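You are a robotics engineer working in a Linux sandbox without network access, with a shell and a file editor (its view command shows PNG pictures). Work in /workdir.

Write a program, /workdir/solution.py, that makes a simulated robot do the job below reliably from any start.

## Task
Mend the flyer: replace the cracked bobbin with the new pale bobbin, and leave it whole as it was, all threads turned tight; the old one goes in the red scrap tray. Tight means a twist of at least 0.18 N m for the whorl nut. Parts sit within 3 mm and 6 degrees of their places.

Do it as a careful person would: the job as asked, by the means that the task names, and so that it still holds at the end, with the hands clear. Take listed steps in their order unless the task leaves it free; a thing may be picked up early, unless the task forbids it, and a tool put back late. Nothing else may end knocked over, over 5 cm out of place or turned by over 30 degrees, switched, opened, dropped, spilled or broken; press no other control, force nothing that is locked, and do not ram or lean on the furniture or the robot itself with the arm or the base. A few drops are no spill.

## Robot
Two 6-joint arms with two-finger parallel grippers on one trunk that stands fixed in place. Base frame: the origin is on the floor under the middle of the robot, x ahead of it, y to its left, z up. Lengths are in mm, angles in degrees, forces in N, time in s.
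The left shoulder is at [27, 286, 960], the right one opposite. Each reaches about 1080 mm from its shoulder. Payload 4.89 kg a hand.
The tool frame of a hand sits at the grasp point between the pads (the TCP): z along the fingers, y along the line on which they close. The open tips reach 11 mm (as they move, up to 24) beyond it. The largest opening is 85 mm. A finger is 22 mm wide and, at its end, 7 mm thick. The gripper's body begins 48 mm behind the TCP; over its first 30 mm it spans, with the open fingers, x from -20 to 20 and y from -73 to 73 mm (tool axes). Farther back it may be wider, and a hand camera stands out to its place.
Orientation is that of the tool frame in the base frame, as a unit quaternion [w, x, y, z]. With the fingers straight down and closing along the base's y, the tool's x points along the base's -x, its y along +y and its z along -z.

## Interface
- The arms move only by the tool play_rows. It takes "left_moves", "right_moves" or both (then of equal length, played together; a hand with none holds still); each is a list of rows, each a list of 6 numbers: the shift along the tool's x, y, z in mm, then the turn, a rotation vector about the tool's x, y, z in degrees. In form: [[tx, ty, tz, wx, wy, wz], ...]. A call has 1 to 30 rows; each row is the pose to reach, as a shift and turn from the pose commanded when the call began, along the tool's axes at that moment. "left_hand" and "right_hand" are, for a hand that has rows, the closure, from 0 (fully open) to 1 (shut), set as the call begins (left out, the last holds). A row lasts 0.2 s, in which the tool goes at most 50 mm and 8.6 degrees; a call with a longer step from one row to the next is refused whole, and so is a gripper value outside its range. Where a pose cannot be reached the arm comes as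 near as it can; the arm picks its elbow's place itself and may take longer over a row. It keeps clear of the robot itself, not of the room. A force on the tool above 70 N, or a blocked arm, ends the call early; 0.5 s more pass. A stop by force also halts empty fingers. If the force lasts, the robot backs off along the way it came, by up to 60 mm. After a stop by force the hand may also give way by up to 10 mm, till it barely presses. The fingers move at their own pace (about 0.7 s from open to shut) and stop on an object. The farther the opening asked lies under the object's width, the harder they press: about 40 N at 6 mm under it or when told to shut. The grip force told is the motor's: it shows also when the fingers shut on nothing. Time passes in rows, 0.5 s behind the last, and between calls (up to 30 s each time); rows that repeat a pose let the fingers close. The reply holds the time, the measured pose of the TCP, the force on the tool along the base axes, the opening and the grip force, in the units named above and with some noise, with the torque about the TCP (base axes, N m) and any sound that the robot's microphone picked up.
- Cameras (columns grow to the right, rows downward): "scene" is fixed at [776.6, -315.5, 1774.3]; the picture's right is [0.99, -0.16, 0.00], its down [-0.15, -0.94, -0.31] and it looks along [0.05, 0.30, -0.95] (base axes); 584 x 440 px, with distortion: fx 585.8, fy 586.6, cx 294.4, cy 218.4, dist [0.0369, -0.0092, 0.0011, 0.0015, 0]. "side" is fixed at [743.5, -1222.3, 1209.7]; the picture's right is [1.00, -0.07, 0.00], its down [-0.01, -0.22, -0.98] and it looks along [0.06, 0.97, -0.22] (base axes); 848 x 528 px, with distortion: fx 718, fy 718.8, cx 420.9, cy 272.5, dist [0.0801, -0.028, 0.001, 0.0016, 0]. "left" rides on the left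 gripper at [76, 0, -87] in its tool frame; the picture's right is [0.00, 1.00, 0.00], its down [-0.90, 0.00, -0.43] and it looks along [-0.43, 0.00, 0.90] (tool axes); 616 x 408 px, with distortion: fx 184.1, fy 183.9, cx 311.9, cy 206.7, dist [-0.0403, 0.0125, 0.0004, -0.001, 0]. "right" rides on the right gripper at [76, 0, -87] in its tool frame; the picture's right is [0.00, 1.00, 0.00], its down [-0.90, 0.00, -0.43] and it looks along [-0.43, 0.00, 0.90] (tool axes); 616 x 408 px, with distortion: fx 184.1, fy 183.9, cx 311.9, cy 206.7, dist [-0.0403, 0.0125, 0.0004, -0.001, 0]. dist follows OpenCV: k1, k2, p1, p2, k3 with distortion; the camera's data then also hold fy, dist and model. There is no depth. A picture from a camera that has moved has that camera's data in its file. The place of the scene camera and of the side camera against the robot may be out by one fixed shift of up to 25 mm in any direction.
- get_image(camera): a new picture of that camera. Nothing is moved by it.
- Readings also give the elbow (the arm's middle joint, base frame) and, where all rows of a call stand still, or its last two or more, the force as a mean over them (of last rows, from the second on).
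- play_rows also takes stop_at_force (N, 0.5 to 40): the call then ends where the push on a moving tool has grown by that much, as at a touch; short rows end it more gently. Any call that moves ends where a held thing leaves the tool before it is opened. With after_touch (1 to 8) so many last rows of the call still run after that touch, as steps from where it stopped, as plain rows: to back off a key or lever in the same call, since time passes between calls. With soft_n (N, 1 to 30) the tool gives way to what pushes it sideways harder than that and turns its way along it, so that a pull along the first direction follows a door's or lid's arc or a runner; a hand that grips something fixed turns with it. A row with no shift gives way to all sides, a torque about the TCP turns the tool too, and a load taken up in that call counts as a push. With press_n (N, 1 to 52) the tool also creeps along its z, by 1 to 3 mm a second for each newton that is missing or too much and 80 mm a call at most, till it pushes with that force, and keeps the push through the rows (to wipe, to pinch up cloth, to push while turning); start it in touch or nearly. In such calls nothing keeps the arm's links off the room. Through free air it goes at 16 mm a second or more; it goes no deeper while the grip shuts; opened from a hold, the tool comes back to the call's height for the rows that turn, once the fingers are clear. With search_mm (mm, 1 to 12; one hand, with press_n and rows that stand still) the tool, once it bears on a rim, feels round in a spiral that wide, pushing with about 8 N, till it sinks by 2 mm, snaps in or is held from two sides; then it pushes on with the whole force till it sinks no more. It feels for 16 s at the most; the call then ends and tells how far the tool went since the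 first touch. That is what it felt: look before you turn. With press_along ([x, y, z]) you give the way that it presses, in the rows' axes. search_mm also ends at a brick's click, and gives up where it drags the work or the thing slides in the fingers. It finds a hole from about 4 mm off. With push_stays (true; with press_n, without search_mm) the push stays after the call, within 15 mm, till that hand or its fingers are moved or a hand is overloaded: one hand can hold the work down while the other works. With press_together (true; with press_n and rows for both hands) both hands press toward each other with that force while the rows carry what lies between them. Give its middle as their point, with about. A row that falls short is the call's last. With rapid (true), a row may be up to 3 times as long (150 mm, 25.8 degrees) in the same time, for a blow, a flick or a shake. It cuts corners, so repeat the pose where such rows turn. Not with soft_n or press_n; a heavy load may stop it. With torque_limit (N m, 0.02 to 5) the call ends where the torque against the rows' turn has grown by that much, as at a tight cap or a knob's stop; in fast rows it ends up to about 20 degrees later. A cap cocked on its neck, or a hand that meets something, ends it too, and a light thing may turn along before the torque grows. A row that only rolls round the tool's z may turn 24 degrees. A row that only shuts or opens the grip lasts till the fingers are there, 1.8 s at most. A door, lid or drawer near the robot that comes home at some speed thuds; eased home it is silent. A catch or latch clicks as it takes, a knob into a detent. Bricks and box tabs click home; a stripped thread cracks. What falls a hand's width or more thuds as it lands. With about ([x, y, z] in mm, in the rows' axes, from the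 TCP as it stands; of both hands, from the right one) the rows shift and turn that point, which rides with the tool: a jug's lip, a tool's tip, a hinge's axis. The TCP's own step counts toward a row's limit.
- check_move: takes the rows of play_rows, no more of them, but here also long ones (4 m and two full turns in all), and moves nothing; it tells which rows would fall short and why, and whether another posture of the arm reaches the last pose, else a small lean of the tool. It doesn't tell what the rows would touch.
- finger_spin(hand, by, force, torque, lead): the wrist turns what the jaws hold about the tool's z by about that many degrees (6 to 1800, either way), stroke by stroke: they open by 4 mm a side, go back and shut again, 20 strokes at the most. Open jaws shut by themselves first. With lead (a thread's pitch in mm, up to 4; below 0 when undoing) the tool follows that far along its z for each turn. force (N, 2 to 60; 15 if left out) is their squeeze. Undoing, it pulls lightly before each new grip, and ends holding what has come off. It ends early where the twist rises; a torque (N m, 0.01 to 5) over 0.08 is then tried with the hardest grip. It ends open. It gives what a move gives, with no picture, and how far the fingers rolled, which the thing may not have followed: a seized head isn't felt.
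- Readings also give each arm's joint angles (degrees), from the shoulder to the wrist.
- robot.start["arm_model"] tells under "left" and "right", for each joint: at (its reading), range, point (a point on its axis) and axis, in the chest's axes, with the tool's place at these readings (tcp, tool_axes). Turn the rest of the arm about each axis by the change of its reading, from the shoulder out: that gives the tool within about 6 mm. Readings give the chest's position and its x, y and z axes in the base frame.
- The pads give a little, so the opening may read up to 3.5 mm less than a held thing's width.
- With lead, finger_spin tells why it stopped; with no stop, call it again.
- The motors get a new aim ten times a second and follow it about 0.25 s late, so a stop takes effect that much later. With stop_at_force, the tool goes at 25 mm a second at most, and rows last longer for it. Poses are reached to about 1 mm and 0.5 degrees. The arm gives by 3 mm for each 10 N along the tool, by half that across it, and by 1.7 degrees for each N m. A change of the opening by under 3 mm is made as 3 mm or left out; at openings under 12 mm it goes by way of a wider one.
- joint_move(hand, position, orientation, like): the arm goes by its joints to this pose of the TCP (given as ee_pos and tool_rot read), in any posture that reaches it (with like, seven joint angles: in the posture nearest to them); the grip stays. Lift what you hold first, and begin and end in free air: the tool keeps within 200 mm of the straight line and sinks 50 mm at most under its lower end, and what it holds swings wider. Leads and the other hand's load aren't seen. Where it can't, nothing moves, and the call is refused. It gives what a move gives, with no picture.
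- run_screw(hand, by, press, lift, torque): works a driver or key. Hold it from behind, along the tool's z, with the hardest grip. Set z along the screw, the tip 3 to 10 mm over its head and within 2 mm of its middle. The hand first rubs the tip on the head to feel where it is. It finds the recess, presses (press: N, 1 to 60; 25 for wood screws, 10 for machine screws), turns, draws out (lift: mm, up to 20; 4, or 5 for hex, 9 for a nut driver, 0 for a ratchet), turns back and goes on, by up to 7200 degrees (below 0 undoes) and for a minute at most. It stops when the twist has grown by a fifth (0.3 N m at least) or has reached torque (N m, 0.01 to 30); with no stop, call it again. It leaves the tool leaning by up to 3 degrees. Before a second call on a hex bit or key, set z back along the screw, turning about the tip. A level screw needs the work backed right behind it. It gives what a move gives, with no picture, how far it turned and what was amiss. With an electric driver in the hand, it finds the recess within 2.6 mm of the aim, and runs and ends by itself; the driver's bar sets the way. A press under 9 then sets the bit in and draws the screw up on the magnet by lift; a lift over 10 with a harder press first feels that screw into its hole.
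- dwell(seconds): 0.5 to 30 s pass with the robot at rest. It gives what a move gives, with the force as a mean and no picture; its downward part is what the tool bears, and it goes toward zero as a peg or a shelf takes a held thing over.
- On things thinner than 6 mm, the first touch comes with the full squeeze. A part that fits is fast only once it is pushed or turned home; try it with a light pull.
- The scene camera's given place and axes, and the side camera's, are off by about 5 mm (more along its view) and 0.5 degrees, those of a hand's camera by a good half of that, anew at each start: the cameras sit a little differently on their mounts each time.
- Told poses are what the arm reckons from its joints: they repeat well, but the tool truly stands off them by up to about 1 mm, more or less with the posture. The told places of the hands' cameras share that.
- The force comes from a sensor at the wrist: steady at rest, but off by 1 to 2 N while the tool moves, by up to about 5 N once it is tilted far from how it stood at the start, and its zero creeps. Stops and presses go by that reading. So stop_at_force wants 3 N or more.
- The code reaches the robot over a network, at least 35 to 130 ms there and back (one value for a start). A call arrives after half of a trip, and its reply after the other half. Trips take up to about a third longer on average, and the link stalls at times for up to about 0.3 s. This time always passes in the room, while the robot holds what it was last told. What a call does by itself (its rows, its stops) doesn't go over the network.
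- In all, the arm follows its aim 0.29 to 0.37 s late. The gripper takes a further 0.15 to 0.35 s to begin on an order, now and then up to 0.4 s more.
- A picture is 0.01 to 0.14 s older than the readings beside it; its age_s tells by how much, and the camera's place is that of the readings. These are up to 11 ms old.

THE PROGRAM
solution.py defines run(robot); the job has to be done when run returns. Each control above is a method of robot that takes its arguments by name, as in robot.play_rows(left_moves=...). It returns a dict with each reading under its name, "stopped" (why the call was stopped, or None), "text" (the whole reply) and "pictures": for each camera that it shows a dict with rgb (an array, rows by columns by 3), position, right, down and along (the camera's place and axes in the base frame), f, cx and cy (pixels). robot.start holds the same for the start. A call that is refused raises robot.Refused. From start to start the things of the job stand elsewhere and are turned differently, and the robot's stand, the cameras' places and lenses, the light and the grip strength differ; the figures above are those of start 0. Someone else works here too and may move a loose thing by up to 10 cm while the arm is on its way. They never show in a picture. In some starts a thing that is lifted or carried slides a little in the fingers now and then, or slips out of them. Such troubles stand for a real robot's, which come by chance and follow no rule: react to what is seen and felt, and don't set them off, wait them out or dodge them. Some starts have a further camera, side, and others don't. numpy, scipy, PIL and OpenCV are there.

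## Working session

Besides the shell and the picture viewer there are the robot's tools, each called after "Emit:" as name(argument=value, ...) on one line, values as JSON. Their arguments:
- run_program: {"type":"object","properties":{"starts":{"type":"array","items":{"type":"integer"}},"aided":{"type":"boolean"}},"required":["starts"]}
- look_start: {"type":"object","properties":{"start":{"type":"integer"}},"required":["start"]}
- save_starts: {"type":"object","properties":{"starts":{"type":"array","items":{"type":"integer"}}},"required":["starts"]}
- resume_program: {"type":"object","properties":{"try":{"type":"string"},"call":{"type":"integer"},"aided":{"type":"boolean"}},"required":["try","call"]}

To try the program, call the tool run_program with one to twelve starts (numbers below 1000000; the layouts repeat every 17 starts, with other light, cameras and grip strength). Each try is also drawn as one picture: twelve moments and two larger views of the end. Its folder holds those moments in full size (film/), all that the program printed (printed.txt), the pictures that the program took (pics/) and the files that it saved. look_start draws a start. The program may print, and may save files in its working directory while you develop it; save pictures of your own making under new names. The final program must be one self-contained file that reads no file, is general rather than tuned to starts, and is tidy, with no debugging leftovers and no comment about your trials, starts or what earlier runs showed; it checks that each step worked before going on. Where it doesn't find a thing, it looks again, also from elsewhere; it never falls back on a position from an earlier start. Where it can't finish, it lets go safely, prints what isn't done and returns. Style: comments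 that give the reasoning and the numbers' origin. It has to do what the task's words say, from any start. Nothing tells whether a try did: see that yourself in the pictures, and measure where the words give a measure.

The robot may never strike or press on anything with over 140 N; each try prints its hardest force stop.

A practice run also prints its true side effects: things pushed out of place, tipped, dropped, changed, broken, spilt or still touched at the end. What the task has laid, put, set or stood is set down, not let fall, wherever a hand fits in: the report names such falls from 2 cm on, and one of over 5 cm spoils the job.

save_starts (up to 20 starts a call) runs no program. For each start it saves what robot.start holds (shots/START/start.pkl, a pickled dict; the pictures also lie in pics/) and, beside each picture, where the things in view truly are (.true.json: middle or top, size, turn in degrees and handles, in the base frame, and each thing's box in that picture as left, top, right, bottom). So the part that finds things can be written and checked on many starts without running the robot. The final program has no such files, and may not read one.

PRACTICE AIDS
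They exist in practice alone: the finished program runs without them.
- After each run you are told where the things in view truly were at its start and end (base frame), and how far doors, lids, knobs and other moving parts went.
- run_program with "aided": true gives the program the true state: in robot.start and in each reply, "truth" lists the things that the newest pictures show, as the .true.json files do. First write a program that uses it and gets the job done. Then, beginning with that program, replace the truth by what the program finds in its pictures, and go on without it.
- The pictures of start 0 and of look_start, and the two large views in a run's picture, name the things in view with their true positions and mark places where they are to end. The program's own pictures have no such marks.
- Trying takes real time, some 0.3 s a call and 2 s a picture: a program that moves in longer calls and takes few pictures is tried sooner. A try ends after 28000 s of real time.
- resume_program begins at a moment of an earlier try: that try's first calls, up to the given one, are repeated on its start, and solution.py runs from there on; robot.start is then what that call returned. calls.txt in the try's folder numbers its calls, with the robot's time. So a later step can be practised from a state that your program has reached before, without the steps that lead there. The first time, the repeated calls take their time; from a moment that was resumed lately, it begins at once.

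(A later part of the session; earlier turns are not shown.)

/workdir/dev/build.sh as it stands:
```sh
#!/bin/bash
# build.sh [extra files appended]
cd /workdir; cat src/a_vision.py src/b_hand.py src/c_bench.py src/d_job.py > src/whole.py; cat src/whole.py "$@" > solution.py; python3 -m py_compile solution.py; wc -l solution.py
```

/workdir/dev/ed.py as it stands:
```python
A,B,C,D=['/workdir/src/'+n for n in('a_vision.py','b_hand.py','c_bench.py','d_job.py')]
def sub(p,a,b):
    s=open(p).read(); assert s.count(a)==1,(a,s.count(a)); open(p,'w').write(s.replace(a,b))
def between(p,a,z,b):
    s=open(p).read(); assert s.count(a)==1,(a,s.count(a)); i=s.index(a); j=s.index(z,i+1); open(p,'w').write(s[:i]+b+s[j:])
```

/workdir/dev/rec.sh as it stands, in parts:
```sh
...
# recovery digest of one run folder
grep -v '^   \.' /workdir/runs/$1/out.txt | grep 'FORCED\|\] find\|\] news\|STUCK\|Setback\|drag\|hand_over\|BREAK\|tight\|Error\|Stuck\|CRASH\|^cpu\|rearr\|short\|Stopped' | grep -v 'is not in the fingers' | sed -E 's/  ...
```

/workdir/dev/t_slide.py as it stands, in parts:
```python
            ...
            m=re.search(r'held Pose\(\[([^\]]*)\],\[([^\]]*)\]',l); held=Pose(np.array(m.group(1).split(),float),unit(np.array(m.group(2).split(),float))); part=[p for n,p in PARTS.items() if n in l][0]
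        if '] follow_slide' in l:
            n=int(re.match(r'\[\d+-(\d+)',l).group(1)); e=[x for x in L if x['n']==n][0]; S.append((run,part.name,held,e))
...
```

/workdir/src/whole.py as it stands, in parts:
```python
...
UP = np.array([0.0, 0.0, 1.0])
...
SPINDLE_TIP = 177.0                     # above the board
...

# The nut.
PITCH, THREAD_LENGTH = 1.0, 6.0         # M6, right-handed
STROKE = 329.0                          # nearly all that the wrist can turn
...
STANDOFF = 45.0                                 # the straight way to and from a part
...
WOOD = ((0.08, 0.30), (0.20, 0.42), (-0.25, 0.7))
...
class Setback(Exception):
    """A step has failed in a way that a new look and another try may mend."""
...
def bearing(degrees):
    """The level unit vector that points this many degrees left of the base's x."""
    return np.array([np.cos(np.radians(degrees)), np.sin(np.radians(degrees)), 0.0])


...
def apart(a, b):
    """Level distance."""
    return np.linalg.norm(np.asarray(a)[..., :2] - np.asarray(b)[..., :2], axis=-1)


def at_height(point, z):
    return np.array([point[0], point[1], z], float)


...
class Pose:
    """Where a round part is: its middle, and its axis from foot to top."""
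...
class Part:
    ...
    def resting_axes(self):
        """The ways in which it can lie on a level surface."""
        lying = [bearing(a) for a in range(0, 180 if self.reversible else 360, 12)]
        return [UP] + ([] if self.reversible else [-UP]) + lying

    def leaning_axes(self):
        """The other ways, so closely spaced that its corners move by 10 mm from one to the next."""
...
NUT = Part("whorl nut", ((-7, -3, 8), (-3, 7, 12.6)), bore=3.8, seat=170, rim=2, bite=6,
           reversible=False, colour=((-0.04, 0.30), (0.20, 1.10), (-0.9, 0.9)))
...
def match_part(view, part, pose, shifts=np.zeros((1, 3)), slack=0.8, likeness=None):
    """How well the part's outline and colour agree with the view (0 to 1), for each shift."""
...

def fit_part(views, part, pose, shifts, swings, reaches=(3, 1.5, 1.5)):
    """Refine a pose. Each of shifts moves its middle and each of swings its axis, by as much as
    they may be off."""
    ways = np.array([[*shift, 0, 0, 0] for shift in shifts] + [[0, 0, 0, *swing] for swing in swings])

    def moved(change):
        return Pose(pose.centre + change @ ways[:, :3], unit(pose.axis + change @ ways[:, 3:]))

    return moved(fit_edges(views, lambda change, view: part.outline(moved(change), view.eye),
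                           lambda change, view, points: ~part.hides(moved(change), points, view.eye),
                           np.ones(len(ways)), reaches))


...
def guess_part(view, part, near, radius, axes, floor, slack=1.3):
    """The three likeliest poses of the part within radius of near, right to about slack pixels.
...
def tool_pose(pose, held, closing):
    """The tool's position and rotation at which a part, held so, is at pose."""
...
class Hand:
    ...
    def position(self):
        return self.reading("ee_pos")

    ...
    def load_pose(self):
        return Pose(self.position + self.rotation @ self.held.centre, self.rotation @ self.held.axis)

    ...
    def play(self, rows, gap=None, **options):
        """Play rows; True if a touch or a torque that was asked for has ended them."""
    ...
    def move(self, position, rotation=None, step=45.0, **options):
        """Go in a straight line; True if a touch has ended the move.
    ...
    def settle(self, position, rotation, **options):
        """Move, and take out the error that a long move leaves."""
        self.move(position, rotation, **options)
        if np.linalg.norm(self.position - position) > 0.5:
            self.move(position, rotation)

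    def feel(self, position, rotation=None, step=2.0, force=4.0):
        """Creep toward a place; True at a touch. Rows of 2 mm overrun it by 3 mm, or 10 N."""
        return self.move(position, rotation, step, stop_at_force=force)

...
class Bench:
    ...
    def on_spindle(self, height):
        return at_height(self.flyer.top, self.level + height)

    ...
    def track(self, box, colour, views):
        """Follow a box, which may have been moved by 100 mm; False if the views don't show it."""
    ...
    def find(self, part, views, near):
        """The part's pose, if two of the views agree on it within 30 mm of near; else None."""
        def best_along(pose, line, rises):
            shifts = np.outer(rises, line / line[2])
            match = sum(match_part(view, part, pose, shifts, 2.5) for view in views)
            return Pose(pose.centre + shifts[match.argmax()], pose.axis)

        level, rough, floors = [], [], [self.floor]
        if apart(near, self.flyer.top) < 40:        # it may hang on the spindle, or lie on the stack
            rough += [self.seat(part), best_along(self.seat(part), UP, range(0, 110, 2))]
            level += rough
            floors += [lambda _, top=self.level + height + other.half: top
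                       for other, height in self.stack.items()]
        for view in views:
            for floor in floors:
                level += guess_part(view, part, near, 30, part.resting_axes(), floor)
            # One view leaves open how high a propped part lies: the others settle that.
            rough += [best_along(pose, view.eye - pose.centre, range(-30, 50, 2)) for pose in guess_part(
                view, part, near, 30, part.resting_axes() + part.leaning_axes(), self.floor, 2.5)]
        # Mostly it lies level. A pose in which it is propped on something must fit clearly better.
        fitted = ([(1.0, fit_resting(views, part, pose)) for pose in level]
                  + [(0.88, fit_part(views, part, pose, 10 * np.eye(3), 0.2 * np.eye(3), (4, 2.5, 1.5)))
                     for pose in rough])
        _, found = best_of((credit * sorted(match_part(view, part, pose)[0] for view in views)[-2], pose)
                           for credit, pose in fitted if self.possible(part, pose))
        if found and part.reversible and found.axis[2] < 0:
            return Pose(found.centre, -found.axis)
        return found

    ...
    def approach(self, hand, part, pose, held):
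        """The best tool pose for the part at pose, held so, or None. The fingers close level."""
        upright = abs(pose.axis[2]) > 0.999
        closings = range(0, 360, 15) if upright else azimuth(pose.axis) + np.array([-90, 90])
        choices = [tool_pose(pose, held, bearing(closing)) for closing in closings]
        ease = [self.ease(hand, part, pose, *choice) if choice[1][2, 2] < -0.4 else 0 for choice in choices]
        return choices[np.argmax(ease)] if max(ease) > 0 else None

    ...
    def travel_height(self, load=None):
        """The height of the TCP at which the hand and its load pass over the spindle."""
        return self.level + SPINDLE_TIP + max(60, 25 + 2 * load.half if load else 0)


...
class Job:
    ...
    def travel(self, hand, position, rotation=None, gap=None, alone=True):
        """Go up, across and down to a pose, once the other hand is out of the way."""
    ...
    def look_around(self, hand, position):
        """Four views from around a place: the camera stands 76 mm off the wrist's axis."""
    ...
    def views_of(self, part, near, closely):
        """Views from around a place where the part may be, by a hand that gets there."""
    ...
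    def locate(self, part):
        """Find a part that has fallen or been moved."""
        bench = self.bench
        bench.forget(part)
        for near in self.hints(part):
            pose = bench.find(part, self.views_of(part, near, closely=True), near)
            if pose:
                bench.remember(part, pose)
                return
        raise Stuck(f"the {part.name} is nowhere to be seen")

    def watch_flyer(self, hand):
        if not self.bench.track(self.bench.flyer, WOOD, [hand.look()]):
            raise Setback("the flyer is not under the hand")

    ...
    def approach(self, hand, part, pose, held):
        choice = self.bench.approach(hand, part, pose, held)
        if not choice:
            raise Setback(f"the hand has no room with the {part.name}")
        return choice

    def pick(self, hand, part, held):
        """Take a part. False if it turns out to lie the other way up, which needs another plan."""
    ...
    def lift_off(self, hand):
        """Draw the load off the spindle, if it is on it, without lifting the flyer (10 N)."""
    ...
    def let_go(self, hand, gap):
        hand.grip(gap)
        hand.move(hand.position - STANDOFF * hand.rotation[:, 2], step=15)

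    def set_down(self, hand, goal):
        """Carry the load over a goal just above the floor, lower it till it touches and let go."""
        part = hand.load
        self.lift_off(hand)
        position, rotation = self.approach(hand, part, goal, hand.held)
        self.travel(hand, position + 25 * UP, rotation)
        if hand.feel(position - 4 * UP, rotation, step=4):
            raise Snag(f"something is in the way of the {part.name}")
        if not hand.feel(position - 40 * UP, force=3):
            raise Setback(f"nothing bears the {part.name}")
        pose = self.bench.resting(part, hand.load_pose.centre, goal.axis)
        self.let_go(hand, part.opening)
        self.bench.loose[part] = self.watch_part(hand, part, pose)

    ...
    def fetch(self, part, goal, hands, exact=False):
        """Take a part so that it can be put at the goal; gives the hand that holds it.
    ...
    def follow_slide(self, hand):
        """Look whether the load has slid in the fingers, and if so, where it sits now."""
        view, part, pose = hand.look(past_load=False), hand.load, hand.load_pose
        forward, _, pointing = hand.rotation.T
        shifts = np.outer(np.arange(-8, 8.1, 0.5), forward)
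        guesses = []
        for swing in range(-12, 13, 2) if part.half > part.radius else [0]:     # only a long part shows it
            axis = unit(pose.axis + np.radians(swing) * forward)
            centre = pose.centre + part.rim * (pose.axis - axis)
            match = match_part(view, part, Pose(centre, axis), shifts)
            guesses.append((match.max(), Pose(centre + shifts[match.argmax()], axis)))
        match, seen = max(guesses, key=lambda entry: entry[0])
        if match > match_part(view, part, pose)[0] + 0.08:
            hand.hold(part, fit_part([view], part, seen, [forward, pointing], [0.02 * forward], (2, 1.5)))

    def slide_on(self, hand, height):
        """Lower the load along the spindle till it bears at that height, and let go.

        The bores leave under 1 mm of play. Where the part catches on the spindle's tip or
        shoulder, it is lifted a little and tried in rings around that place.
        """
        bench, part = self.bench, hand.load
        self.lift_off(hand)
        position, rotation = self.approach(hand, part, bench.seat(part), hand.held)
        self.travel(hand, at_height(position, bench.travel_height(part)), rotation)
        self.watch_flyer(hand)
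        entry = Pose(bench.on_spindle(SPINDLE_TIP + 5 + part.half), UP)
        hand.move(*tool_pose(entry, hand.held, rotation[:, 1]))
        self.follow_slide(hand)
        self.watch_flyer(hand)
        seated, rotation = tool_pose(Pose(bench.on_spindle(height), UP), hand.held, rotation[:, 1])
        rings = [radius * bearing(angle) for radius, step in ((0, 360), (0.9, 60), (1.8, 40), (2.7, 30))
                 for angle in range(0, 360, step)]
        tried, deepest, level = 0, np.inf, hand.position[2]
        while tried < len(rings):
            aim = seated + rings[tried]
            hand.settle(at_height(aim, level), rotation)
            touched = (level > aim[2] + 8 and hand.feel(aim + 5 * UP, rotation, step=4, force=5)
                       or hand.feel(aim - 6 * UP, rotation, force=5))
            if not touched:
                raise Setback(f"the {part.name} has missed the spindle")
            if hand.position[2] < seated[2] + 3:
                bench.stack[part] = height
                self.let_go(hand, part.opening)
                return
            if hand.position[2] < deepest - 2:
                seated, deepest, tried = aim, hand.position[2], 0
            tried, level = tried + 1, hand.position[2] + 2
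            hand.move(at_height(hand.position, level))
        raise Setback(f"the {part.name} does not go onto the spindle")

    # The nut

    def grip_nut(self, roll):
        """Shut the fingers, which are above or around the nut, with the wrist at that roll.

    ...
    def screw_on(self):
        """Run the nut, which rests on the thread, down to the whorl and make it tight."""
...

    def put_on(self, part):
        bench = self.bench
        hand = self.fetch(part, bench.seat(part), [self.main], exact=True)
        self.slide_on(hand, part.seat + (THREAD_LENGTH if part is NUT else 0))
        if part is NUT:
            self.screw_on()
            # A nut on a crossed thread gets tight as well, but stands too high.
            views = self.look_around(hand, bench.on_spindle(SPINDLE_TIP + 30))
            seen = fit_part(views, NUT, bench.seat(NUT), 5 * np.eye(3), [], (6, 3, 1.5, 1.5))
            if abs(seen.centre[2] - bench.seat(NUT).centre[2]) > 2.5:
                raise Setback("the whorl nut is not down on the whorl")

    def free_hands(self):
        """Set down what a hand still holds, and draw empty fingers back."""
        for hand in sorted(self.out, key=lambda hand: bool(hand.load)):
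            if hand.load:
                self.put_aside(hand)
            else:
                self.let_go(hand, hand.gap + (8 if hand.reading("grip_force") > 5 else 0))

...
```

```bash
cd /workdir && python3 - <<'E'
import sys; sys.path[:0]=['dev']
from ed import *
sub(D,'''        self.travel(hand, position + 25 * UP, rotation)
''','''        self.travel(hand, position - STANDOFF * rotation[:, 2], rotation)
''')
sub(D,'''            pose = bench.find(part, self.views_of(part, near, closely=True), near)
''','''            views = self.views_of(part, near, closely=True)
            pose = bench.find(part, views, near)
            if pose and apart(pose.centre, near) > 25:      # it may have been cut off by the area's edge
                pose = bench.find(part, views, pose.centre)
''')
sub(D,'''        """Look whether the load has slid in the fingers, and if so, where it sits now."""
''','''        """Look whether the load has slid in the fingers, and if so, note where it sits now.

        Gives the line of sight, scaled to rise by 1 mm: a slide along it hardly shows.
        """
''')
sub(D,'''[0.02 * forward], (2, 1.5)))
''','''[0.02 * forward], (2, 1.5)))
        return (view.eye - pose.centre) / (view.eye - pose.centre)[2]
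''')
between(D,'        entry = Pose(bench.on_spindle(SPINDLE_TIP + 5','    # The nut\n','''        tip = bench.on_spindle(SPINDLE_TIP + part.half)
        hand.move(*tool_pose(Pose(tip + 7 * UP, UP), hand.held, rotation[:, 1]))
        sight = self.follow_slide(hand)
        self.watch_flyer(hand)
        seated, rotation = tool_pose(Pose(bench.on_spindle(height), UP), hand.held, rotation[:, 1])
        rings = [radius * bearing(angle) for radius, step in ((0, 360), (0.9, 60), (1.8, 40), (2.7, 30))
                 for angle in range(0, 360, step)]
        tried, deepest, level = 0, np.inf, hand.position[2]
        while tried < len(rings):
            aim = seated + rings[tried]
            hand.settle(at_height(aim, level), rotation)
            touched = (level > aim[2] + 8 and hand.feel(aim + 5 * UP, rotation, step=4, force=5)
                       or hand.feel(aim - 12 * UP, rotation, force=5))
            if not touched:
                raise Setback(f"the {part.name} has missed the spindle")
            if hand.position[2] < seated[2] + 4:        # a part that has caught stands 8 mm higher or more
                bench.stack[part] = height
                self.let_go(hand, part.opening)
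                return
            tried += 1
            if hand.position[2] < deepest - 2:
                seated, deepest, tried = aim, hand.position[2], 1
                slid = tip[2] - hand.load_pose.centre[2]
                if 1.5 < abs(slid) < 6:     # it rests on the tip, whose height tells what the camera couldn't
                    seated, tried = seated - slid * sight, 0
            level = hand.position[2] + 2
            hand.move(at_height(hand.position, level))
        raise Setback(f"the {part.name} does not go onto the spindle")

''')
import glob,re,numpy as np
# how high do parts stand at catches and at the seat, by the believed hold?
for f in sorted(glob.glob('runs/01[0126]*/out.txt')):
    o=[]; held=None
    for l in open(f):
        if '] pick[' in l: name=l.split('pick[')[1].split(',')[1]
        if '] follow_slide' in l:
            at=np.array(re.search(r' at \[([^\]]*)\]',l).group(1).split(),float); off=at[2]-z; o.append('|'+name.split()[1][:3])
        m=re.search(r' p\[[^,]*,[^,]*, ([^\]]*)\]',l)
        if m:
            z=float(m.group(1))
            if 'feel<slide_on' in l and 'stopped' in l and len(o)<40: o.append(f'{z+off:.0f}')
    if o: print(f.split('/')[1][:3],f.split('/')[1][9:],*o)
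E
```

```text
010 18 |bob 844 |spa 888 |who 932 902 |nut 924
010 19 |bob 844 |spa 888 |who 902 |nut 924
010 20 |bob 931 931 931 844 |spa 889 |who 902 |nut 924
010 21 |bob 844 |spa 888 |who 934 933 921 917 917 917 917 902 |nut 931 932 931 925
010 23 |bob 845 |spa 889 |who 903 |nut 925
010 24 |bob 844 |spa 887 |who 917 902 |nut 924
010 26 |bob 845 |spa 888 |who 933 903 |nut 925
010 27 |bob 844 |spa 888 |who 908 902 |nut 924
010 28 |bob 860 844 |spa 896 888 |who 903 |nut 924
010 29 |bob 844 |spa 887 |who 901 |nut 923
010 30 |bob 844 |spa 888 |who 902 |nut 924
011 19 |bob 847 |spa 888 |who 902 |nut 925
011 20 |bob 843 |spa 888 |who 903 |nut 925
011 21 |bob 844 |spa 897 897 897 889 |who 902 |nut 924
011 28 |bob 931 931 861 856 844 |spa 893 893 893 894 893 893 893 886 |who 902 |nut 924
012 18 |bob 844 |spa 888 |who 934 916 916 902 |nut 924
012 22 |bob 844
012 23 |bob 845 |spa 889 |who 916 903 |nut 925
012 25 |bob 845 |spa 888 |who 933 934 916 917 917 917 902
012 26 |bob 844 |spa 888 |who 902 |nut 924
012 27 |bob 844 |spa 888 |who 902 |nut 924
016 22 |bob 844 |spa 888 |who 932 932 933 902 |nut 924
016 31 |bob 843 |spa 887 |who 932 915 916 916 916 915 901 |nut 923
016 32 |bob 844 |spa 888 |who 908 902 |nut 924
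016 33 |bob 844 |spa 888 |who 902 |nut 924
016 34 |bob 844 |spa 888 |who 902 |nut 924
016 35 |bob 844 |spa 894 892 893 893 894 894 892 885 |who 931 931 931 931 931 931 931 931 929 931 930 931 931 931 930 931 930 |who 932 915 916 902 |nut 924
016 36 |bob 844 |spa 888 |who 902 |nut 924
016 37 |bob 843 |spa 887 |who 901 |nut 924
016 38 |bob 845 |spa 896 896 896 889 |who 902 |nut 924
```

```bash
cd /workdir && python3 - <<'E'
import sys; sys.path[:0]=['dev']
from ed import *
between(D,'    def slide_on(self, hand, height):','    # The nut\n','''    def slide_on(self, hand, height):
        """Lower the load along the spindle till it bears at that height, and let go.

        The bores leave under 1 mm of play. Where the part catches on the spindle's tip or
        shoulder, it is lifted a little and tried in rings around that place.
        """
        bench, part = self.bench, hand.load
        self.lift_off(hand)
        position, rotation = self.approach(hand, part, bench.seat(part), hand.held)
        self.travel(hand, at_height(position, bench.travel_height(part)), rotation)
        self.watch_flyer(hand)
        on_tip = bench.on_spindle(SPINDLE_TIP + part.half)
        hand.move(*tool_pose(Pose(on_tip + 7 * UP, UP), hand.held, rotation[:, 1]))
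        sight = self.follow_slide(hand)
        self.watch_flyer(hand)
        seated, rotation = tool_pose(Pose(bench.on_spindle(height), UP), hand.held, rotation[:, 1])
        rings = [radius * bearing(angle) for radius, step in ((0, 360), (0.9, 60), (1.8, 40), (2.7, 30))
                 for angle in range(0, 360, step)]
        tried, deepest, level = 0, np.inf, hand.position[2]
        while tried < len(rings):
            aim = seated + rings[tried]
            hand.settle(at_height(aim, level), rotation)
            touched = (level > aim[2] + 8 and hand.feel(aim + 5 * UP, rotation, step=4, force=5)
                       or hand.feel(aim - 12 * UP, rotation, force=5))
            if not touched:
                raise Setback(f"the {part.name} has missed the spindle")
            depth, slid = hand.position[2], on_tip[2] - hand.load_pose.centre[2]
            if depth < seated[2] + 4:
                bench.stack[part] = height
                self.let_go(hand, part.opening)
                return
            if np.isinf(deepest) and 2.2 < abs(slid) < 6:   # the tip's height tells what the camera couldn't
                seated, deepest, tried = seated - slid * sight, depth, 0
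            elif depth < deepest - 2:
                seated, deepest, tried = aim, depth, 1
            else:
                tried += 1
            level = depth + 2
            hand.move(at_height(hand.position, level))
        raise Setback(f"the {part.name} does not go onto the spindle")

''')
between(D,'    def put_on(self, part):','    def free_hands(self):','''    def put_on(self, part):
        bench = self.bench
        hand = self.fetch(part, bench.seat(part), [self.main], exact=True)
        self.slide_on(hand, part.seat + (THREAD_LENGTH if part is NUT else 0))
        if part is NUT:
            self.screw_on()
        # A part that hangs on the spindle's shoulder feels as if it bore, and a nut on a
        # crossed thread gets tight as well. Both stand too high.
        views = self.look_around(hand, bench.on_spindle(SPINDLE_TIP + 30))
        bench.track(bench.flyer, WOOD, views)
        seat = bench.seat(part)
        seen = fit_part(views, part, best_along(views, part, seat, UP, range(-4, 20)), np.eye(3), [], (2, 1.5))
        print('SEATCHECK', part.name, (seen.centre - seat.centre).round(1), np.round([match_part(v, part, seen)[0] for v in views], 2))
        if abs(seen.centre[2] - seat.centre[2]) > 2.5:
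            raise Setback(f"the {part.name} is not down in its place")

''')
between(C,'        def best_along(pose, line, rises):','        level, rough, floors','')
sub(C,'best_along(self.seat(part), UP','best_along(views, part, self.seat(part), UP')
between(C,"            # One view leaves open how high","        # Mostly it lies level",'''            # One view leaves open how high a propped part lies: the others settle that.
            guesses = guess_part(view, part, near, 30, part.resting_axes() + part.leaning_axes(), self.floor, 2.5)
            rough += [best_along(views, part, pose, view.eye - pose.centre, range(-30, 50, 2)) for pose in guesses]
''')
sub(A,'def fit_part(views,','''def best_along(views, part, pose, line, rises):
    """The pose, shifted along a line by that one of the rises which suits the views best."""
    shifts = np.outer(rises, line / line[2])
    match = sum(match_part(view, part, pose, shifts, 2.5) for view in views)
    return Pose(pose.centre + shifts[match.argmax()], pose.axis)


def fit_part(views,''')
E
sed -i "s/^SEED = .*/SEED = 'b'/" dev/s_drop.py; dev/build.sh dev/harness.py dev/s_drop.py
```

```text
1601 solution.py
```

Emit:
run_program(starts=[17,19,20,21,22,28,29,30], aided=true)

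```text
start 17: the program ran to its end; ended at 1212 s after 659 calls; force stops 0; side effects: none; picture: runs/017_start17/film.png
truly, at the start (base frame, mm): spinning flyer middle [764.0, -48.0, 836.0], turned -45.0 degrees; pale bobbin middle [856.0, 84.0, 788.0], turned 9.0 degrees; nylon spacer middle [768.0, -43.0, 888.0], turned -45.0 degrees; grooved whorl middle [768.0, -43.0, 902.0], turned -45.0 degrees; whorl nut middle [768.0, -43.0, 918.0], turned -45.0 degrees; cracked bobbin middle [768.0, -43.0, 844.0], turned -45.0 degrees; red scrap tray top [953.0, -110.0, 752.0], turned -137.0 degrees
truly, at the end (base frame, mm): spinning flyer middle [767.0, -51.0, 836.0], turned -46.0 degrees; pale bobbin middle [771.0, -47.0, 844.0], turned -31.0 degrees; nylon spacer middle [771.0, -47.0, 888.0], turned -57.0 degrees; grooved whorl middle [772.0, -46.0, 902.0], turned -33.0 degrees; whorl nut middle [771.0, -46.0, 918.0], turned 78.0 degrees; cracked bobbin middle [951.0, -113.0, 792.0], turned -35.0 degrees; red scrap tray top [954.0, -111.0, 752.0], turned -137.0 degrees

start 19: the program ran to its end; ended at 1794 s after 922 calls; force stops 0; side effects: flyer whorl on the floor; picture: runs/017_start19/film.png
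truly, at the start (base frame, mm): spinning flyer middle [571.0, 34.0, 836.0], turned -92.0 degrees; pale bobbin middle [633.0, 186.0, 788.0], turned 16.0 degrees; nylon spacer middle [578.0, 34.0, 888.0], turned -92.0 degrees; grooved whorl middle [578.0, 34.0, 902.0], turned -92.0 degrees; whorl nut middle [578.0, 34.0, 918.0], turned -92.0 degrees; cracked bobbin middle [578.0, 34.0, 844.0], turned -92.0 degrees; red scrap tray top [871.0, -79.0, 752.0], turned -131.0 degrees
truly, at the end (base frame, mm): spinning flyer middle [572.0, 33.0, 836.0], turned -93.0 degrees; pale bobbin middle [578.0, 32.0, 844.0], turned 126.0 degrees; nylon spacer middle [578.0, 32.0, 888.0], turned -96.0 degrees; grooved whorl middle [337.0, -78.0, 9.0], turned 179.0 degrees; whorl nut middle [578.0, 32.0, 918.0], turned 17.0 degrees; cracked bobbin middle [871.0, -81.0, 792.0], turned -88.0 degrees; red scrap tray top [871.0, -80.0, 752.0], turned -131.0 degrees

start 20: the program ran to its end; ended at 829 s after 400 calls; force stops 0; side effects: none; picture: runs/017_start20/film.png
truly, at the start (base frame, mm): spinning flyer middle [774.0, -63.0, 836.0], turned -55.0 degrees; pale bobbin middle [820.0, 126.0, 788.0], turned -27.0 degrees; nylon spacer middle [779.0, -59.0, 888.0], turned -55.0 degrees; grooved whorl middle [779.0, -59.0, 902.0], turned -55.0 degrees; whorl nut middle [779.0, -59.0, 918.0], turned -55.0 degrees; cracked bobbin middle [779.0, -59.0, 844.0], turned -55.0 degrees; red scrap tray top [1008.0, -133.0, 752.0], turned -133.0 degrees
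truly, at the end (base frame, mm): spinning flyer middle [774.0, -62.0, 836.0], turned -54.0 degrees; pale bobbin middle [903.0, 182.0, 767.0], turned 48.0 degrees; nylon spacer middle [859.0, -229.0, 752.0], turned -88.0 degrees; grooved whorl middle [559.0, 115.0, 757.0], turned -45.0 degrees; whorl nut middle [678.0, 100.0, 755.0], turned 44.0 degrees; cracked bobbin middle [1009.0, -134.0, 792.0], turned 0.0 degrees; red scrap tray top [1008.0, -133.0, 752.0], turned -133.0 degrees

start 21: the program ran to its end; ended at 1128 s after 563 calls; force stops 0; side effects: none; picture: runs/017_start21/film.png
truly, at the start (base frame, mm): spinning flyer middle [459.0, -477.0, 836.0], turned -130.0 degrees; pale bobbin middle [494.0, -318.0, 788.0], turned 117.0 degrees; nylon spacer middle [464.0, -481.0, 888.0], turned -130.0 degrees; grooved whorl middle [464.0, -481.0, 902.0], turned -130.0 degrees; whorl nut middle [464.0, -481.0, 918.0], turned -130.0 degrees; cracked bobbin middle [464.0, -481.0, 844.0], turned -130.0 degrees; red scrap tray top [486.0, -684.0, 752.0], turned 180.0 degrees; blue work board middle [438.0, -443.0, 744.0], turned -90.0 degrees
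truly, at the end (base frame, mm): spinning flyer middle [459.0, -476.0, 836.0], turned -130.0 degrees; pale bobbin middle [464.0, -480.0, 844.0], turned 2.0 degrees; nylon spacer middle [483.0, -356.0, 752.0], turned 81.0 degrees; grooved whorl middle [558.0, -321.0, 757.0], turned -143.0 degrees; whorl nut middle [392.0, -219.0, 755.0], turned -79.0 degrees; cracked bobbin middle [485.0, -681.0, 792.0], turned -143.0 degrees; red scrap tray top [486.0, -683.0, 752.0], turned 180.0 degrees; blue work board middle [438.0, -443.0, 744.0], turned -90.0 degrees

start 22: the program ran to its end; ended at 1247 s after 700 calls; force stops 0; side effects: none; picture: runs/017_start22/film.png
truly, at the start (base frame, mm): spinning flyer middle [836.0, 161.0, 836.0], turned -47.0 degrees; pale bobbin middle [628.0, 354.0, 788.0], turned -19.0 degrees; nylon spacer middle [841.0, 165.0, 888.0], turned -47.0 degrees; grooved whorl middle [841.0, 165.0, 902.0], turned -47.0 degrees; whorl nut middle [841.0, 165.0, 918.0], turned -47.0 degrees; cracked bobbin middle [841.0, 165.0, 844.0], turned -47.0 degrees; red scrap tray top [968.0, -13.0, 752.0], turned -136.0 degrees
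truly, at the end (base frame, mm): spinning flyer middle [836.0, 161.0, 836.0], turned -48.0 degrees; pale bobbin middle [841.0, 165.0, 844.0], turned -61.0 degrees; nylon spacer middle [841.0, 165.0, 888.0], turned 77.0 degrees; grooved whorl middle [841.0, 165.0, 902.0], turned -112.0 degrees; whorl nut middle [841.0, 166.0, 918.0], turned 8.0 degrees; cracked bobbin middle [966.0, -11.0, 792.0], turned -41.0 degrees; red scrap tray top [968.0, -15.0, 752.0], turned -135.0 degrees

start 28: the program ran to its end; ended at 1245 s after 631 calls; force stops 0; side effects: none; picture: runs/017_start28/film.png
truly, at the start (base frame, mm): spinning flyer middle [685.0, -18.0, 836.0], turned -97.0 degrees; pale bobbin middle [706.0, 227.0, 788.0], turned -97.0 degrees; nylon spacer middle [692.0, -19.0, 888.0], turned -97.0 degrees; grooved whorl middle [692.0, -19.0, 902.0], turned -97.0 degrees; whorl nut middle [692.0, -19.0, 918.0], turned -97.0 degrees; cracked bobbin middle [692.0, -19.0, 844.0], turned -97.0 degrees; red scrap tray top [935.0, -167.0, 752.0], turned -135.0 degrees
truly, at the end (base frame, mm): spinning flyer middle [685.0, -18.0, 836.0], turned -97.0 degrees; pale bobbin middle [691.0, -18.0, 844.0], turned 74.0 degrees; nylon spacer middle [691.0, -19.0, 888.0], turned -7.0 degrees; grooved whorl middle [691.0, -19.0, 902.0], turned -36.0 degrees; whorl nut middle [672.0, -3.0, 787.0], turned -11.0 degrees; cracked bobbin middle [934.0, -167.0, 792.0], turned -148.0 degrees; red scrap tray top [935.0, -167.0, 752.0], turned -135.0 degrees

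start 29: the program ran to its end; ended at 1401 s after 689 calls; force stops 0; side effects: none; picture: runs/017_start29/film.png
truly, at the start (base frame, mm): spinning flyer middle [608.0, -58.0, 836.0], turned -71.0 degrees; pale bobbin middle [707.0, 117.0, 788.0], turned -81.0 degrees; grooved whorl middle [614.0, -55.0, 902.0], turned -71.0 degrees; whorl nut middle [614.0, -55.0, 918.0], turned -71.0 degrees; cracked bobbin middle [614.0, -55.0, 844.0], turned -71.0 degrees; red scrap tray top [907.0, -182.0, 752.0], turned -134.0 degrees
truly, at the end (base frame, mm): spinning flyer middle [608.0, -58.0, 836.0], turned -71.0 degrees; pale bobbin middle [634.0, 168.0, 775.0], turned 50.0 degrees; nylon spacer middle [459.0, 68.0, 752.0], turned -51.0 degrees; grooved whorl middle [790.0, -67.0, 757.0], turned 140.0 degrees; whorl nut middle [565.0, 128.0, 755.0], turned 102.0 degrees; cracked bobbin middle [904.0, -183.0, 792.0], turned 4.0 degrees; red scrap tray top [907.0, -182.0, 752.0], turned -134.0 degrees

start 30: the program ran to its end; ended at 2229 s after 919 calls; force stops 0; side effects: flyer nut on the floor; picture: runs/017_start30/film.png
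truly, at the start (base frame, mm): spinning flyer middle [754.0, 172.0, 836.0], turned -103.0 degrees; pale bobbin middle [692.0, 334.0, 788.0], turned -140.0 degrees; nylon spacer middle [760.0, 170.0, 888.0], turned -103.0 degrees; grooved whorl middle [760.0, 170.0, 902.0], turned -103.0 degrees; whorl nut middle [760.0, 170.0, 918.0], turned -103.0 degrees; cracked bobbin middle [760.0, 170.0, 844.0], turned -103.0 degrees; red scrap tray top [948.0, -37.0, 752.0], turned -137.0 degrees
truly, at the end (base frame, mm): spinning flyer middle [754.0, 172.0, 836.0], turned -103.0 degrees; pale bobbin middle [822.0, 358.0, 767.0], turned -161.0 degrees; nylon spacer middle [763.0, -3.0, 752.0], turned -118.0 degrees; grooved whorl middle [583.0, 222.0, 757.0], turned -102.0 degrees; whorl nut middle [390.0, -124.0, 7.0], turned -93.0 degrees; cracked bobbin middle [949.0, -42.0, 792.0], turned -45.0 degrees; red scrap tray top [948.0, -38.0, 752.0], turned -137.0 degrees
```

```bash
cd /workdir; for s in 17 19 20 21 22 28 29 30; do echo "== $s drops $(grep -c FORCED runs/017_start$s/out.txt)"; grep 'STUCK\|SEATCHECK\|BREAK\|CRASH\|Error\|Setback\|^NOTE.*short\|^cpu' runs/017_start$s/out.txt | grep -v 'not in the fingers' | sed -E 's/ +/ /g' | cut -c1-130 | uniq -c | sed -E 's/^ +//'; done
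```

```text
== 17 drops 8
1 SEATCHECK pale bobbin [-0.4 -0.4 -1. ] [0.63 0.71 0.7 0.67]
1 SEATCHECK nylon spacer [ 0.3 -0.5 -0.8] [0.72 0.66 0.66 0.59]
1 SEATCHECK grooved whorl [ 0.1 -0.2 1. ] [0.59 0.64 0.47 0.65]
1 SEATCHECK whorl nut [-0. 0.2 -0.1] [0.73 0.66 0.7 0.7 ]
1 BREAKAWAY [-0.18, -0.2, -0.14, -0.16, -0.13, -0.13, -0.1, -0.11, -0.07, -0.08, -0.02, -0.02, -0.14, -0.2, -0.2, -0.16]
1 cpu 199 calls 655 pics 127 clock 1212.4
== 19 drops 8
1 Setback: the left arm fell short of [495. 72. 812.].
1 Setback: the left arm fell short of [471. 79. 781.].
1 Setback: the pale bobbin is not where it was.
1 SEATCHECK pale bobbin [-0.5 -0.1 -1.3] [0.73 0.7 0.7 0.66]
1 SEATCHECK nylon spacer [ 0.7 0.2 -1.1] [0.78 0.72 0.69 0.73]
1 STUCK the grooved whorl is nowhere to be seen
1 SEATCHECK whorl nut [-0.1 -0. -0.1] [0.77 0.83 0.71 0.55]
1 BREAKAWAY [-0.22, -0.27, -0.26, -0.25, -0.25, -0.24, -0.24, -0.21, -0.21, -0.2, -0.16, -0.16, -0.15, -0.14, -0.13, -0.12]
1 cpu 439 calls 916 pics 214 clock 1794.1
== 20 drops 5
1 STUCK the pale bobbin cannot be taken the right way up
1 cpu 224 calls 398 pics 79 clock 829.4
== 21 drops 5
6 Setback: the grooved whorl is not where it was.
1 STUCK 7 tries with the grooved whorl have failed
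1 STUCK the nylon spacer lies where no hand can take it
1 Setback: the pale bobbin is not where it was.
1 SEATCHECK pale bobbin [-0.8 0.6 -0.9] [0.69 0.69 0.73 0.64]
1 cpu 277 calls 560 pics 143 clock 1128.1
== 22 drops 8
1 SEATCHECK pale bobbin [ 0. -0.7 -0.9] [0.61 0.66 0.71 0.56]
1 SEATCHECK nylon spacer [ 0.6 0.1 -0.3] [0.65 0.56 0.64 0.54]
1 SEATCHECK grooved whorl [ 0.2 -0.3 1.1] [0.53 0.47 0.58 0.6 ]
1 Setback: something is in the way of the whorl nut.
1 SEATCHECK whorl nut [ 0.3 -0.2 0.1] [0.42 0.69 0.48 0.67]
1 BREAKAWAY [-0.28, -0.25, -0.25, -0.21, -0.2, -0.18, -0.15, -0.13, -0.08, -0.08, -0.08, -0.04, -0.04, -0.05, -0.04, -0.06]
1 cpu 235 calls 697 pics 147 clock 1247.0
== 28 drops 7
1 Setback: the fingers met something on their way to the whorl nut.
1 Setback: the right arm fell short of [614. 23. 818.].
1 Setback: the right arm fell short of [613. 13. 812.].
1 STUCK the whorl nut lies where no hand can take it
1 SEATCHECK pale bobbin [-0.2 0.5 -0.4] [0.76 0.68 0.73 0.68]
1 SEATCHECK nylon spacer [-0.8 0.2 -0.1] [0.73 0.68 0.73 0.67]
1 SEATCHECK grooved whorl [-0.4 0.3 1.3] [0.66 0.65 0.7 0.63]
1 cpu 319 calls 627 pics 146 clock 1245.4
== 29 drops 5
1 Setback: something is in the way of the cracked bobbin.
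5 Setback: the pale bobbin is not where it was.
1 STUCK 7 tries with the pale bobbin have failed
1 cpu 358 calls 685 pics 171 clock 1401.3
== 30 drops 5
1 STUCK the whorl nut is nowhere to be seen
6 Setback: the pale bobbin is not where it was.
1 STUCK 7 tries with the pale bobbin have failed
1 cpu 937 calls 917 pics 280 clock 2228.6
```

```bash
cd /workdir && r(){ echo "== $1"; grep -v '^   \.' runs/017_start$1/out.txt | sed -n "/FORCED DROP $2/,\$p" | grep -v 'track\|free_spot\|locate\|NOTE\|STOP\|not in the fingers' | sed -E 's/ t[0-9.]+\]/]/; s/Pose\(//g; s/ +/ /g; s/\.0\b//g; s/(grooved|whorl|nylon) (whorl|nut|spacer)/\2/g; s/ bobbin//g; s/\[\],//; s/\[(right,left|left,right)\]/RL/' | cut -c1-175 | head -$3; }; r 20 pale 26; r 29 pale 16; r 30 pale 14
```

```text
== 20
FORCED DROP pale [ 778. -56. 1030.]
[280-280] find[pale,[779.1 -57.21 776.5 ]] -> None truth [928, 131, 767] 90
[283-283] news[pale] -> [[931.28 136.5 780.5 ],[801.28 -47.5 816.5 ],[741.28 -69.5 816.5 ],[667.28 112.5 788.5 ],[ 555.28 -591.5 780.5 ]] truth [928, 131, 767] 90
[283-294] calibrate[left] -> None mount [-0.58 -0.12 0.66 -0.39 0.29 -0.03] Box([779.5 -57.6 776.5],125.4) Box([799.3 -3.5 748.5],136.7) truth [678, 100, 755]
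[305-305] find[pale,[931.28 136.5 780.5 ]] -> [928.8 131.4 768.5],[-0.73 0.69 0. ]) truth [928, 131, 767] 90
[305-305] plan[pale,1,RL] -> None truth [928, 131, 767] 90
[305-305] plan[pale,1,RL] -> None truth [928, 131, 767] 90
[305-305] plan[pale,16,RL] -> None truth [928, 131, 767] 90
[305-305] plan[pale,16,RL] -> None truth [928, 131, 767] 90
[305-313] drag_clear[pale] -> None truth [954, 124, 767] 90
[323-323] find[pale,[944.4 122.9 842.6]] -> [954.6 123.7 768.5],[-0.74 0.68 0. ]) truth [954, 124, 767] 90
[305-323] rearrange[pale] -> None truth [954, 124, 767] 90
[323-323] plan[pale,1,RL] -> None truth [954, 124, 767] 90
[323-323] plan[pale,1,RL] -> None truth [954, 124, 767] 90
[323-323] plan[pale,16,RL] -> None truth [954, 124, 767] 90
[323-323] plan[pale,16,RL] -> None truth [954, 124, 767] 90
[323-331] drag_clear[pale] -> None truth [980, 109, 767] 90
[341-341] find[pale,[948.7 106.1 837.3]] -> [980.5 108.4 768.5],[-0.75 0.67 0. ]) truth [980, 109, 767] 90
[341-341] find[pale,[980.48 108.37 768.5 ]] -> [980.4 108.4 768.5],[-0.75 0.67 0. ]) truth [980, 109, 767] 90
[323-341] rearrange[pale] -> None truth [980, 109, 767] 90
[341-341] plan[pale,1,RL] -> None truth [980, 109, 767] 90
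[341-341] plan[pale,1,RL] -> None truth [980, 109, 767] 90
[341-341] plan[pale,16,RL] -> None truth [980, 109, 767] 90
[341-341] plan[pale,16,RL] -> None truth [980, 109, 767] 90
[341-349] drag_clear[pale] -> None truth [954, 132, 767] 90
[359-359] find[pale,[919.9 132.9 838. ]] -> [954.1 132.6 768.5],[-0.75 0.66 0. ]) truth [954, 132, 767] 90
== 29
FORCED DROP pale [ 683. 125. 1029.]
STUCK 7 tries with the pale have failed
cpu 358 calls 685 pics 171 clock 1401.3
== 30
FORCED DROP pale [ 727. 254. 1030.]
[418-418] find[pale,[ 727.1 253.9 1075.3]] -> None truth [821, 352, 767] 90
[422-422] news[pale] -> [[1024.14 304.39 780.1 ],[1084.14 512.39 780.1 ],[768.14 174.39 816.1 ],[1226.14 368.39 780.1 ],[1248.14 270.39 780.1 ],[ 486.14 -171.61 780.1 ],[1324.
[431-431] find[pale,[1024.14 304.39 780.1 ]] -> None truth [821, 352, 767] 90
[442-442] find[pale,[1084.14 512.39 780.1 ]] -> None truth [822, 358, 767] 90
[453-453] find[pale,[768.14 174.39 816.1 ]] -> None truth [822, 358, 767] 90
[464-464] find[pale,[1226.14 368.39 780.1 ]] -> None truth [822, 358, 767] 90
[486-486] find[pale,[821.87 356.81 768.1 ]] -> [822.4 357.4 768.1],[-0.32 0.95 0. ]) truth [822, 358, 767] 90
[486-486] plan[pale,1,RL] -> None truth [822, 358, 767] 90
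[486-486] plan[pale,1,RL] -> [left,[24.7 0. 26.4],[-0.87 0. -0.5 ]),[598.1 102.4 798.1],[0. 0. 1.])] truth [822, 358, 767] 90
Setback: the pale is not where it was.
[503-503] find[pale,[847.4 281.9 855.6]] -> None truth [822, 358, 767] 90
[507-507] news[pale] -> [[1064.14 360.39 780.1 ],[764.14 172.39 816.1 ],[1234.14 368.39 780.1 ],[ 486.14 -171.61 780.1 ],[1302.14 356.39 780.1 ],[732.14 352.39 788.1 ]] truth 
[516-516] find[pale,[1064.14 360.39 780.1 ]] -> None truth [822, 358, 767] 90
```

```bash
cd /workdir && r(){ echo "== $1"; grep -v '^   \.' runs/017_start$1/out.txt | sed -n "/FORCED DROP $2/,\$p" | grep -v 'track\|free_spot\|locate\|NOTE\|STOP\|not in the fingers' | sed -E 's/ t[0-9.]+\]/]/; s/Pose\(//g; s/ +/ /g; s/\.0\b//g; s/(grooved|whorl|nylon) (whorl|nut|spacer)/\2/g; s/ bobbin//g; s/\[\],//; s/\[(right,left|left,right)\]/RL/' | cut -c1-175 | head -$3; }; r 21 grooved 8; r 21 nylon 10; r 28 whorl 24; grep -B2 'fell short' runs/017_start{19,28}/out.txt | cut -d- -f2- | sed -E 's/ +/ /g' | cut -c1-200
```

```text
== 21
FORCED DROP whorl [ 486. -356. 986.]
[199-199] find[whorl,[ 485.7 -356.3 1030.6]] -> None truth [558, -321, 757] 0
[202-202] news[whorl] -> [[ 562.03 -316.61 757.6 ],[ 426.03 -524.61 785.6 ]] truth [558, -321, 757] 0
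[212-212] find[whorl,[ 562.03 -316.61 757.6 ]] -> [ 558.4 -321.5 757.6],[0. 0. 1.]) truth [558, -321, 757] 0
[212-212] plan[whorl,1,[right],60] -> [right,[ 0. 0. 13.7],[ 0. 0. -1.]),[ 513. -189.6 767.6],[0. 0. 1.])] truth [558, -321, 757] 0
Setback: the whorl is not where it was.
[228-228] find[whorl,[ 556.9 -321.5 861.8]] -> [ 558.5 -321.4 757.6],[0. 0. 1.]) truth [558, -321, 757] 0
[228-228] plan[whorl,1,[right],60] -> [right,[ 0. 0. 13.7],[ 0. 0. -1.]),[ 513. -189.6 767.6],[0. 0. 1.])] truth [558, -321, 757] 0
== 21
FORCED DROP spacer [ 492. -315. 986.]
[318-318] find[spacer,[ 491.5 -314.6 1030.6]] -> None truth [483, -356, 752] 180
[321-321] news[spacer] -> [[ 112.03 -690.61 744.6 ],[ 452.03 -498.61 780.6 ],[ -55.97 -620.61 744.6 ],[ 70.03 -586.61 744.6 ],[ 288.03 -780.61 752.6 ],[ 270.03 -834.61 744.6 ]
[330-330] find[spacer,[ 112.03 -690.61 744.6 ]] -> None truth [483, -356, 752] 180
[342-342] find[spacer,[ 452.03 -498.61 780.6 ]] -> None truth [483, -356, 752] 180
[353-353] find[spacer,[ -55.97 -620.61 744.6 ]] -> None truth [483, -356, 752] 180
[364-364] find[spacer,[ 70.03 -586.61 744.6 ]] -> None truth [483, -356, 752] 180
[387-387] find[spacer,[ 483.38 -357.18 752.6 ]] -> [ 482.9 -357.4 752.6],[0. 0. 1.]) truth [483, -356, 752] 180
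[387-387] plan[spacer,1,[right],60] -> None truth [483, -356, 752] 180
[387-387] plan[spacer,1,RL] -> None truth [483, -356, 752] 180
== 28
FORCED DROP nut [635. 30. 985.]
[102-102] find[nut,[ 634.8 29.3 1030.3]] -> [661.1 6.1 783.1],[0. 0. 1.]) truth [661, 7, 785] 0
[102-102] find[nut,[661.13 6.12 783.1 ]] -> [661.1 6.1 783.1],[0. 0. 1.]) truth [661, 7, 785] 0
[102-102] plan[nut,1,[right],60] -> [right,[ 0.7 0. 23.5],[-0.34 0. -0.94]),[550.5 103.7 765.1],[0. 0. 1.])] truth [661, 7, 785] 0
[105-106] watch_part[right,nut,[661.1 6.1 783.1],[0. 0. 1.])] -> [663.4 6.4 783.1],[0. 0. 1.]) truth [661, 7, 785] 0
Setback: the fingers met something on their way to the nut.
[121-121] find[nut,[691.63 -19.34 776.1 ]] -> [661.2 6.2 783.1],[0. 0. 1.]) truth [661, 7, 785] 0
[121-121] find[nut,[661.15 6.25 783.1 ]] -> [661.2 6.2 783.1],[0. 0. 1.]) truth [661, 7, 785] 0
[121-121] plan[nut,1,[right],60] -> None truth [661, 7, 785] 0
[121-121] plan[nut,1,RL] -> None truth [661, 7, 785] 0
[121-121] plan[nut,32,RL] -> None truth [661, 7, 785] 0
Setback: the right arm fell short of [614. 23. 818.].
[139-139] find[nut,[594.5 34.4 824.3]] -> None truth [666, 3, 785] 0
[142-142] news[nut] -> [[652.52 6.72 783.1 ]] truth [666, 3, 785] 0
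[152-152] find[nut,[652.52 6.72 783.1 ]] -> [666.8 2.6 783.1],[0. 0. 1.]) truth [666, 3, 785] 0
[152-152] plan[nut,1,[right],60] -> None truth [666, 3, 785] 0
[152-152] plan[nut,1,RL] -> None truth [666, 3, 785] 0
[152-152] plan[nut,32,RL] -> None truth [666, 3, 785] 0
Setback: the right arm fell short of [613. 13. 812.].
[171-171] find[nut,[585.2 29. 822.7]] -> None truth [672, -3, 787] 25
[174-174] news[nut] -> [] truth [672, -3, 787] 25
[195-195] find[nut,[670.01 -1.92 783.1 ]] -> [670.6 -2.3 783.1],[0. 0. 1.]) truth [672, -3, 787] 25
[195-195] plan[nut,1,[right],60] -> None truth [672, -3, 787] 25
[195-195] plan[nut,1,RL] -> None truth [672, -3, 787] 25
 . 258 t518.5 l move<feel<drag_clear n6 p[528.7, 63.2, 811.9] F[0.1, 0.6, 1.7] M-0.03 gap0.0/30.7 j-0.1 stopped in row 3 (left hand): the force on the tool changed 
 . 259 t521.6 l move<drag_clear<rearrange n12 p[494.7, 71.7, 802.1] F[0.8, 0.2, 0.8] M-0.05 gap0.0/33.1 j0.5 
runs/017_start19/out.txt:Setback: the left arm fell short of [495. 72. 812.].
-
 . 294 t619.4 l move<feel<drag_clear n6 p[505.0, 70.1, 781.4] F[0.6, 0.6, 1.3] M-0.02 gap0.0/31.4 j-59.9 stopped in row 4 (left hand): the force on the tool changed 
 . 295 t622.5 l move<drag_clear<rearrange n12 p[473.2, 78.7, 773.5] F[6.2, -0.9, 6.8] M-0.11 gap0.0/31.7 j-59.3 
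runs/017_start19/out.txt:Setback: the left arm fell short of [471. 79. 781.].
-
 . 125 t271.4 r move<feel<drag_clear n20 p[648.3, 14.1, 817.7] F[-1.4, -0.8, -2.8] M0.11 gap0.0/28.5 j60.3 stopped in row 20 (right hand): the force on the tool change
 . 126 t274.5 r move<drag_clear<rearrange n12 p[614.2, 23.5, 784.4] F[-1.2, -0.7, -3.8] M0.11 gap0.0/28.2 j62.9 
runs/017_start28/out.txt:Setback: the right arm fell short of [614. 23. 818.].
-
 . 158 t353.1 r move<feel<drag_clear n6 p[648.3, 13.2, 811.8] F[-1.0, -0.4, -4.3] M0.16 gap0.0/27.2 j-30.0 stopped in row 3 (right hand): the force on the tool changed
 . 159 t356.2 r move<drag_clear<rearrange n12 p[613.1, 13.4, 790.7] F[-0.8, -1.5, -5.3] M0.21 gap0.0/27.6 j-27.4 
runs/017_start28/out.txt:Setback: the right arm fell short of [613. 13. 812.].
```

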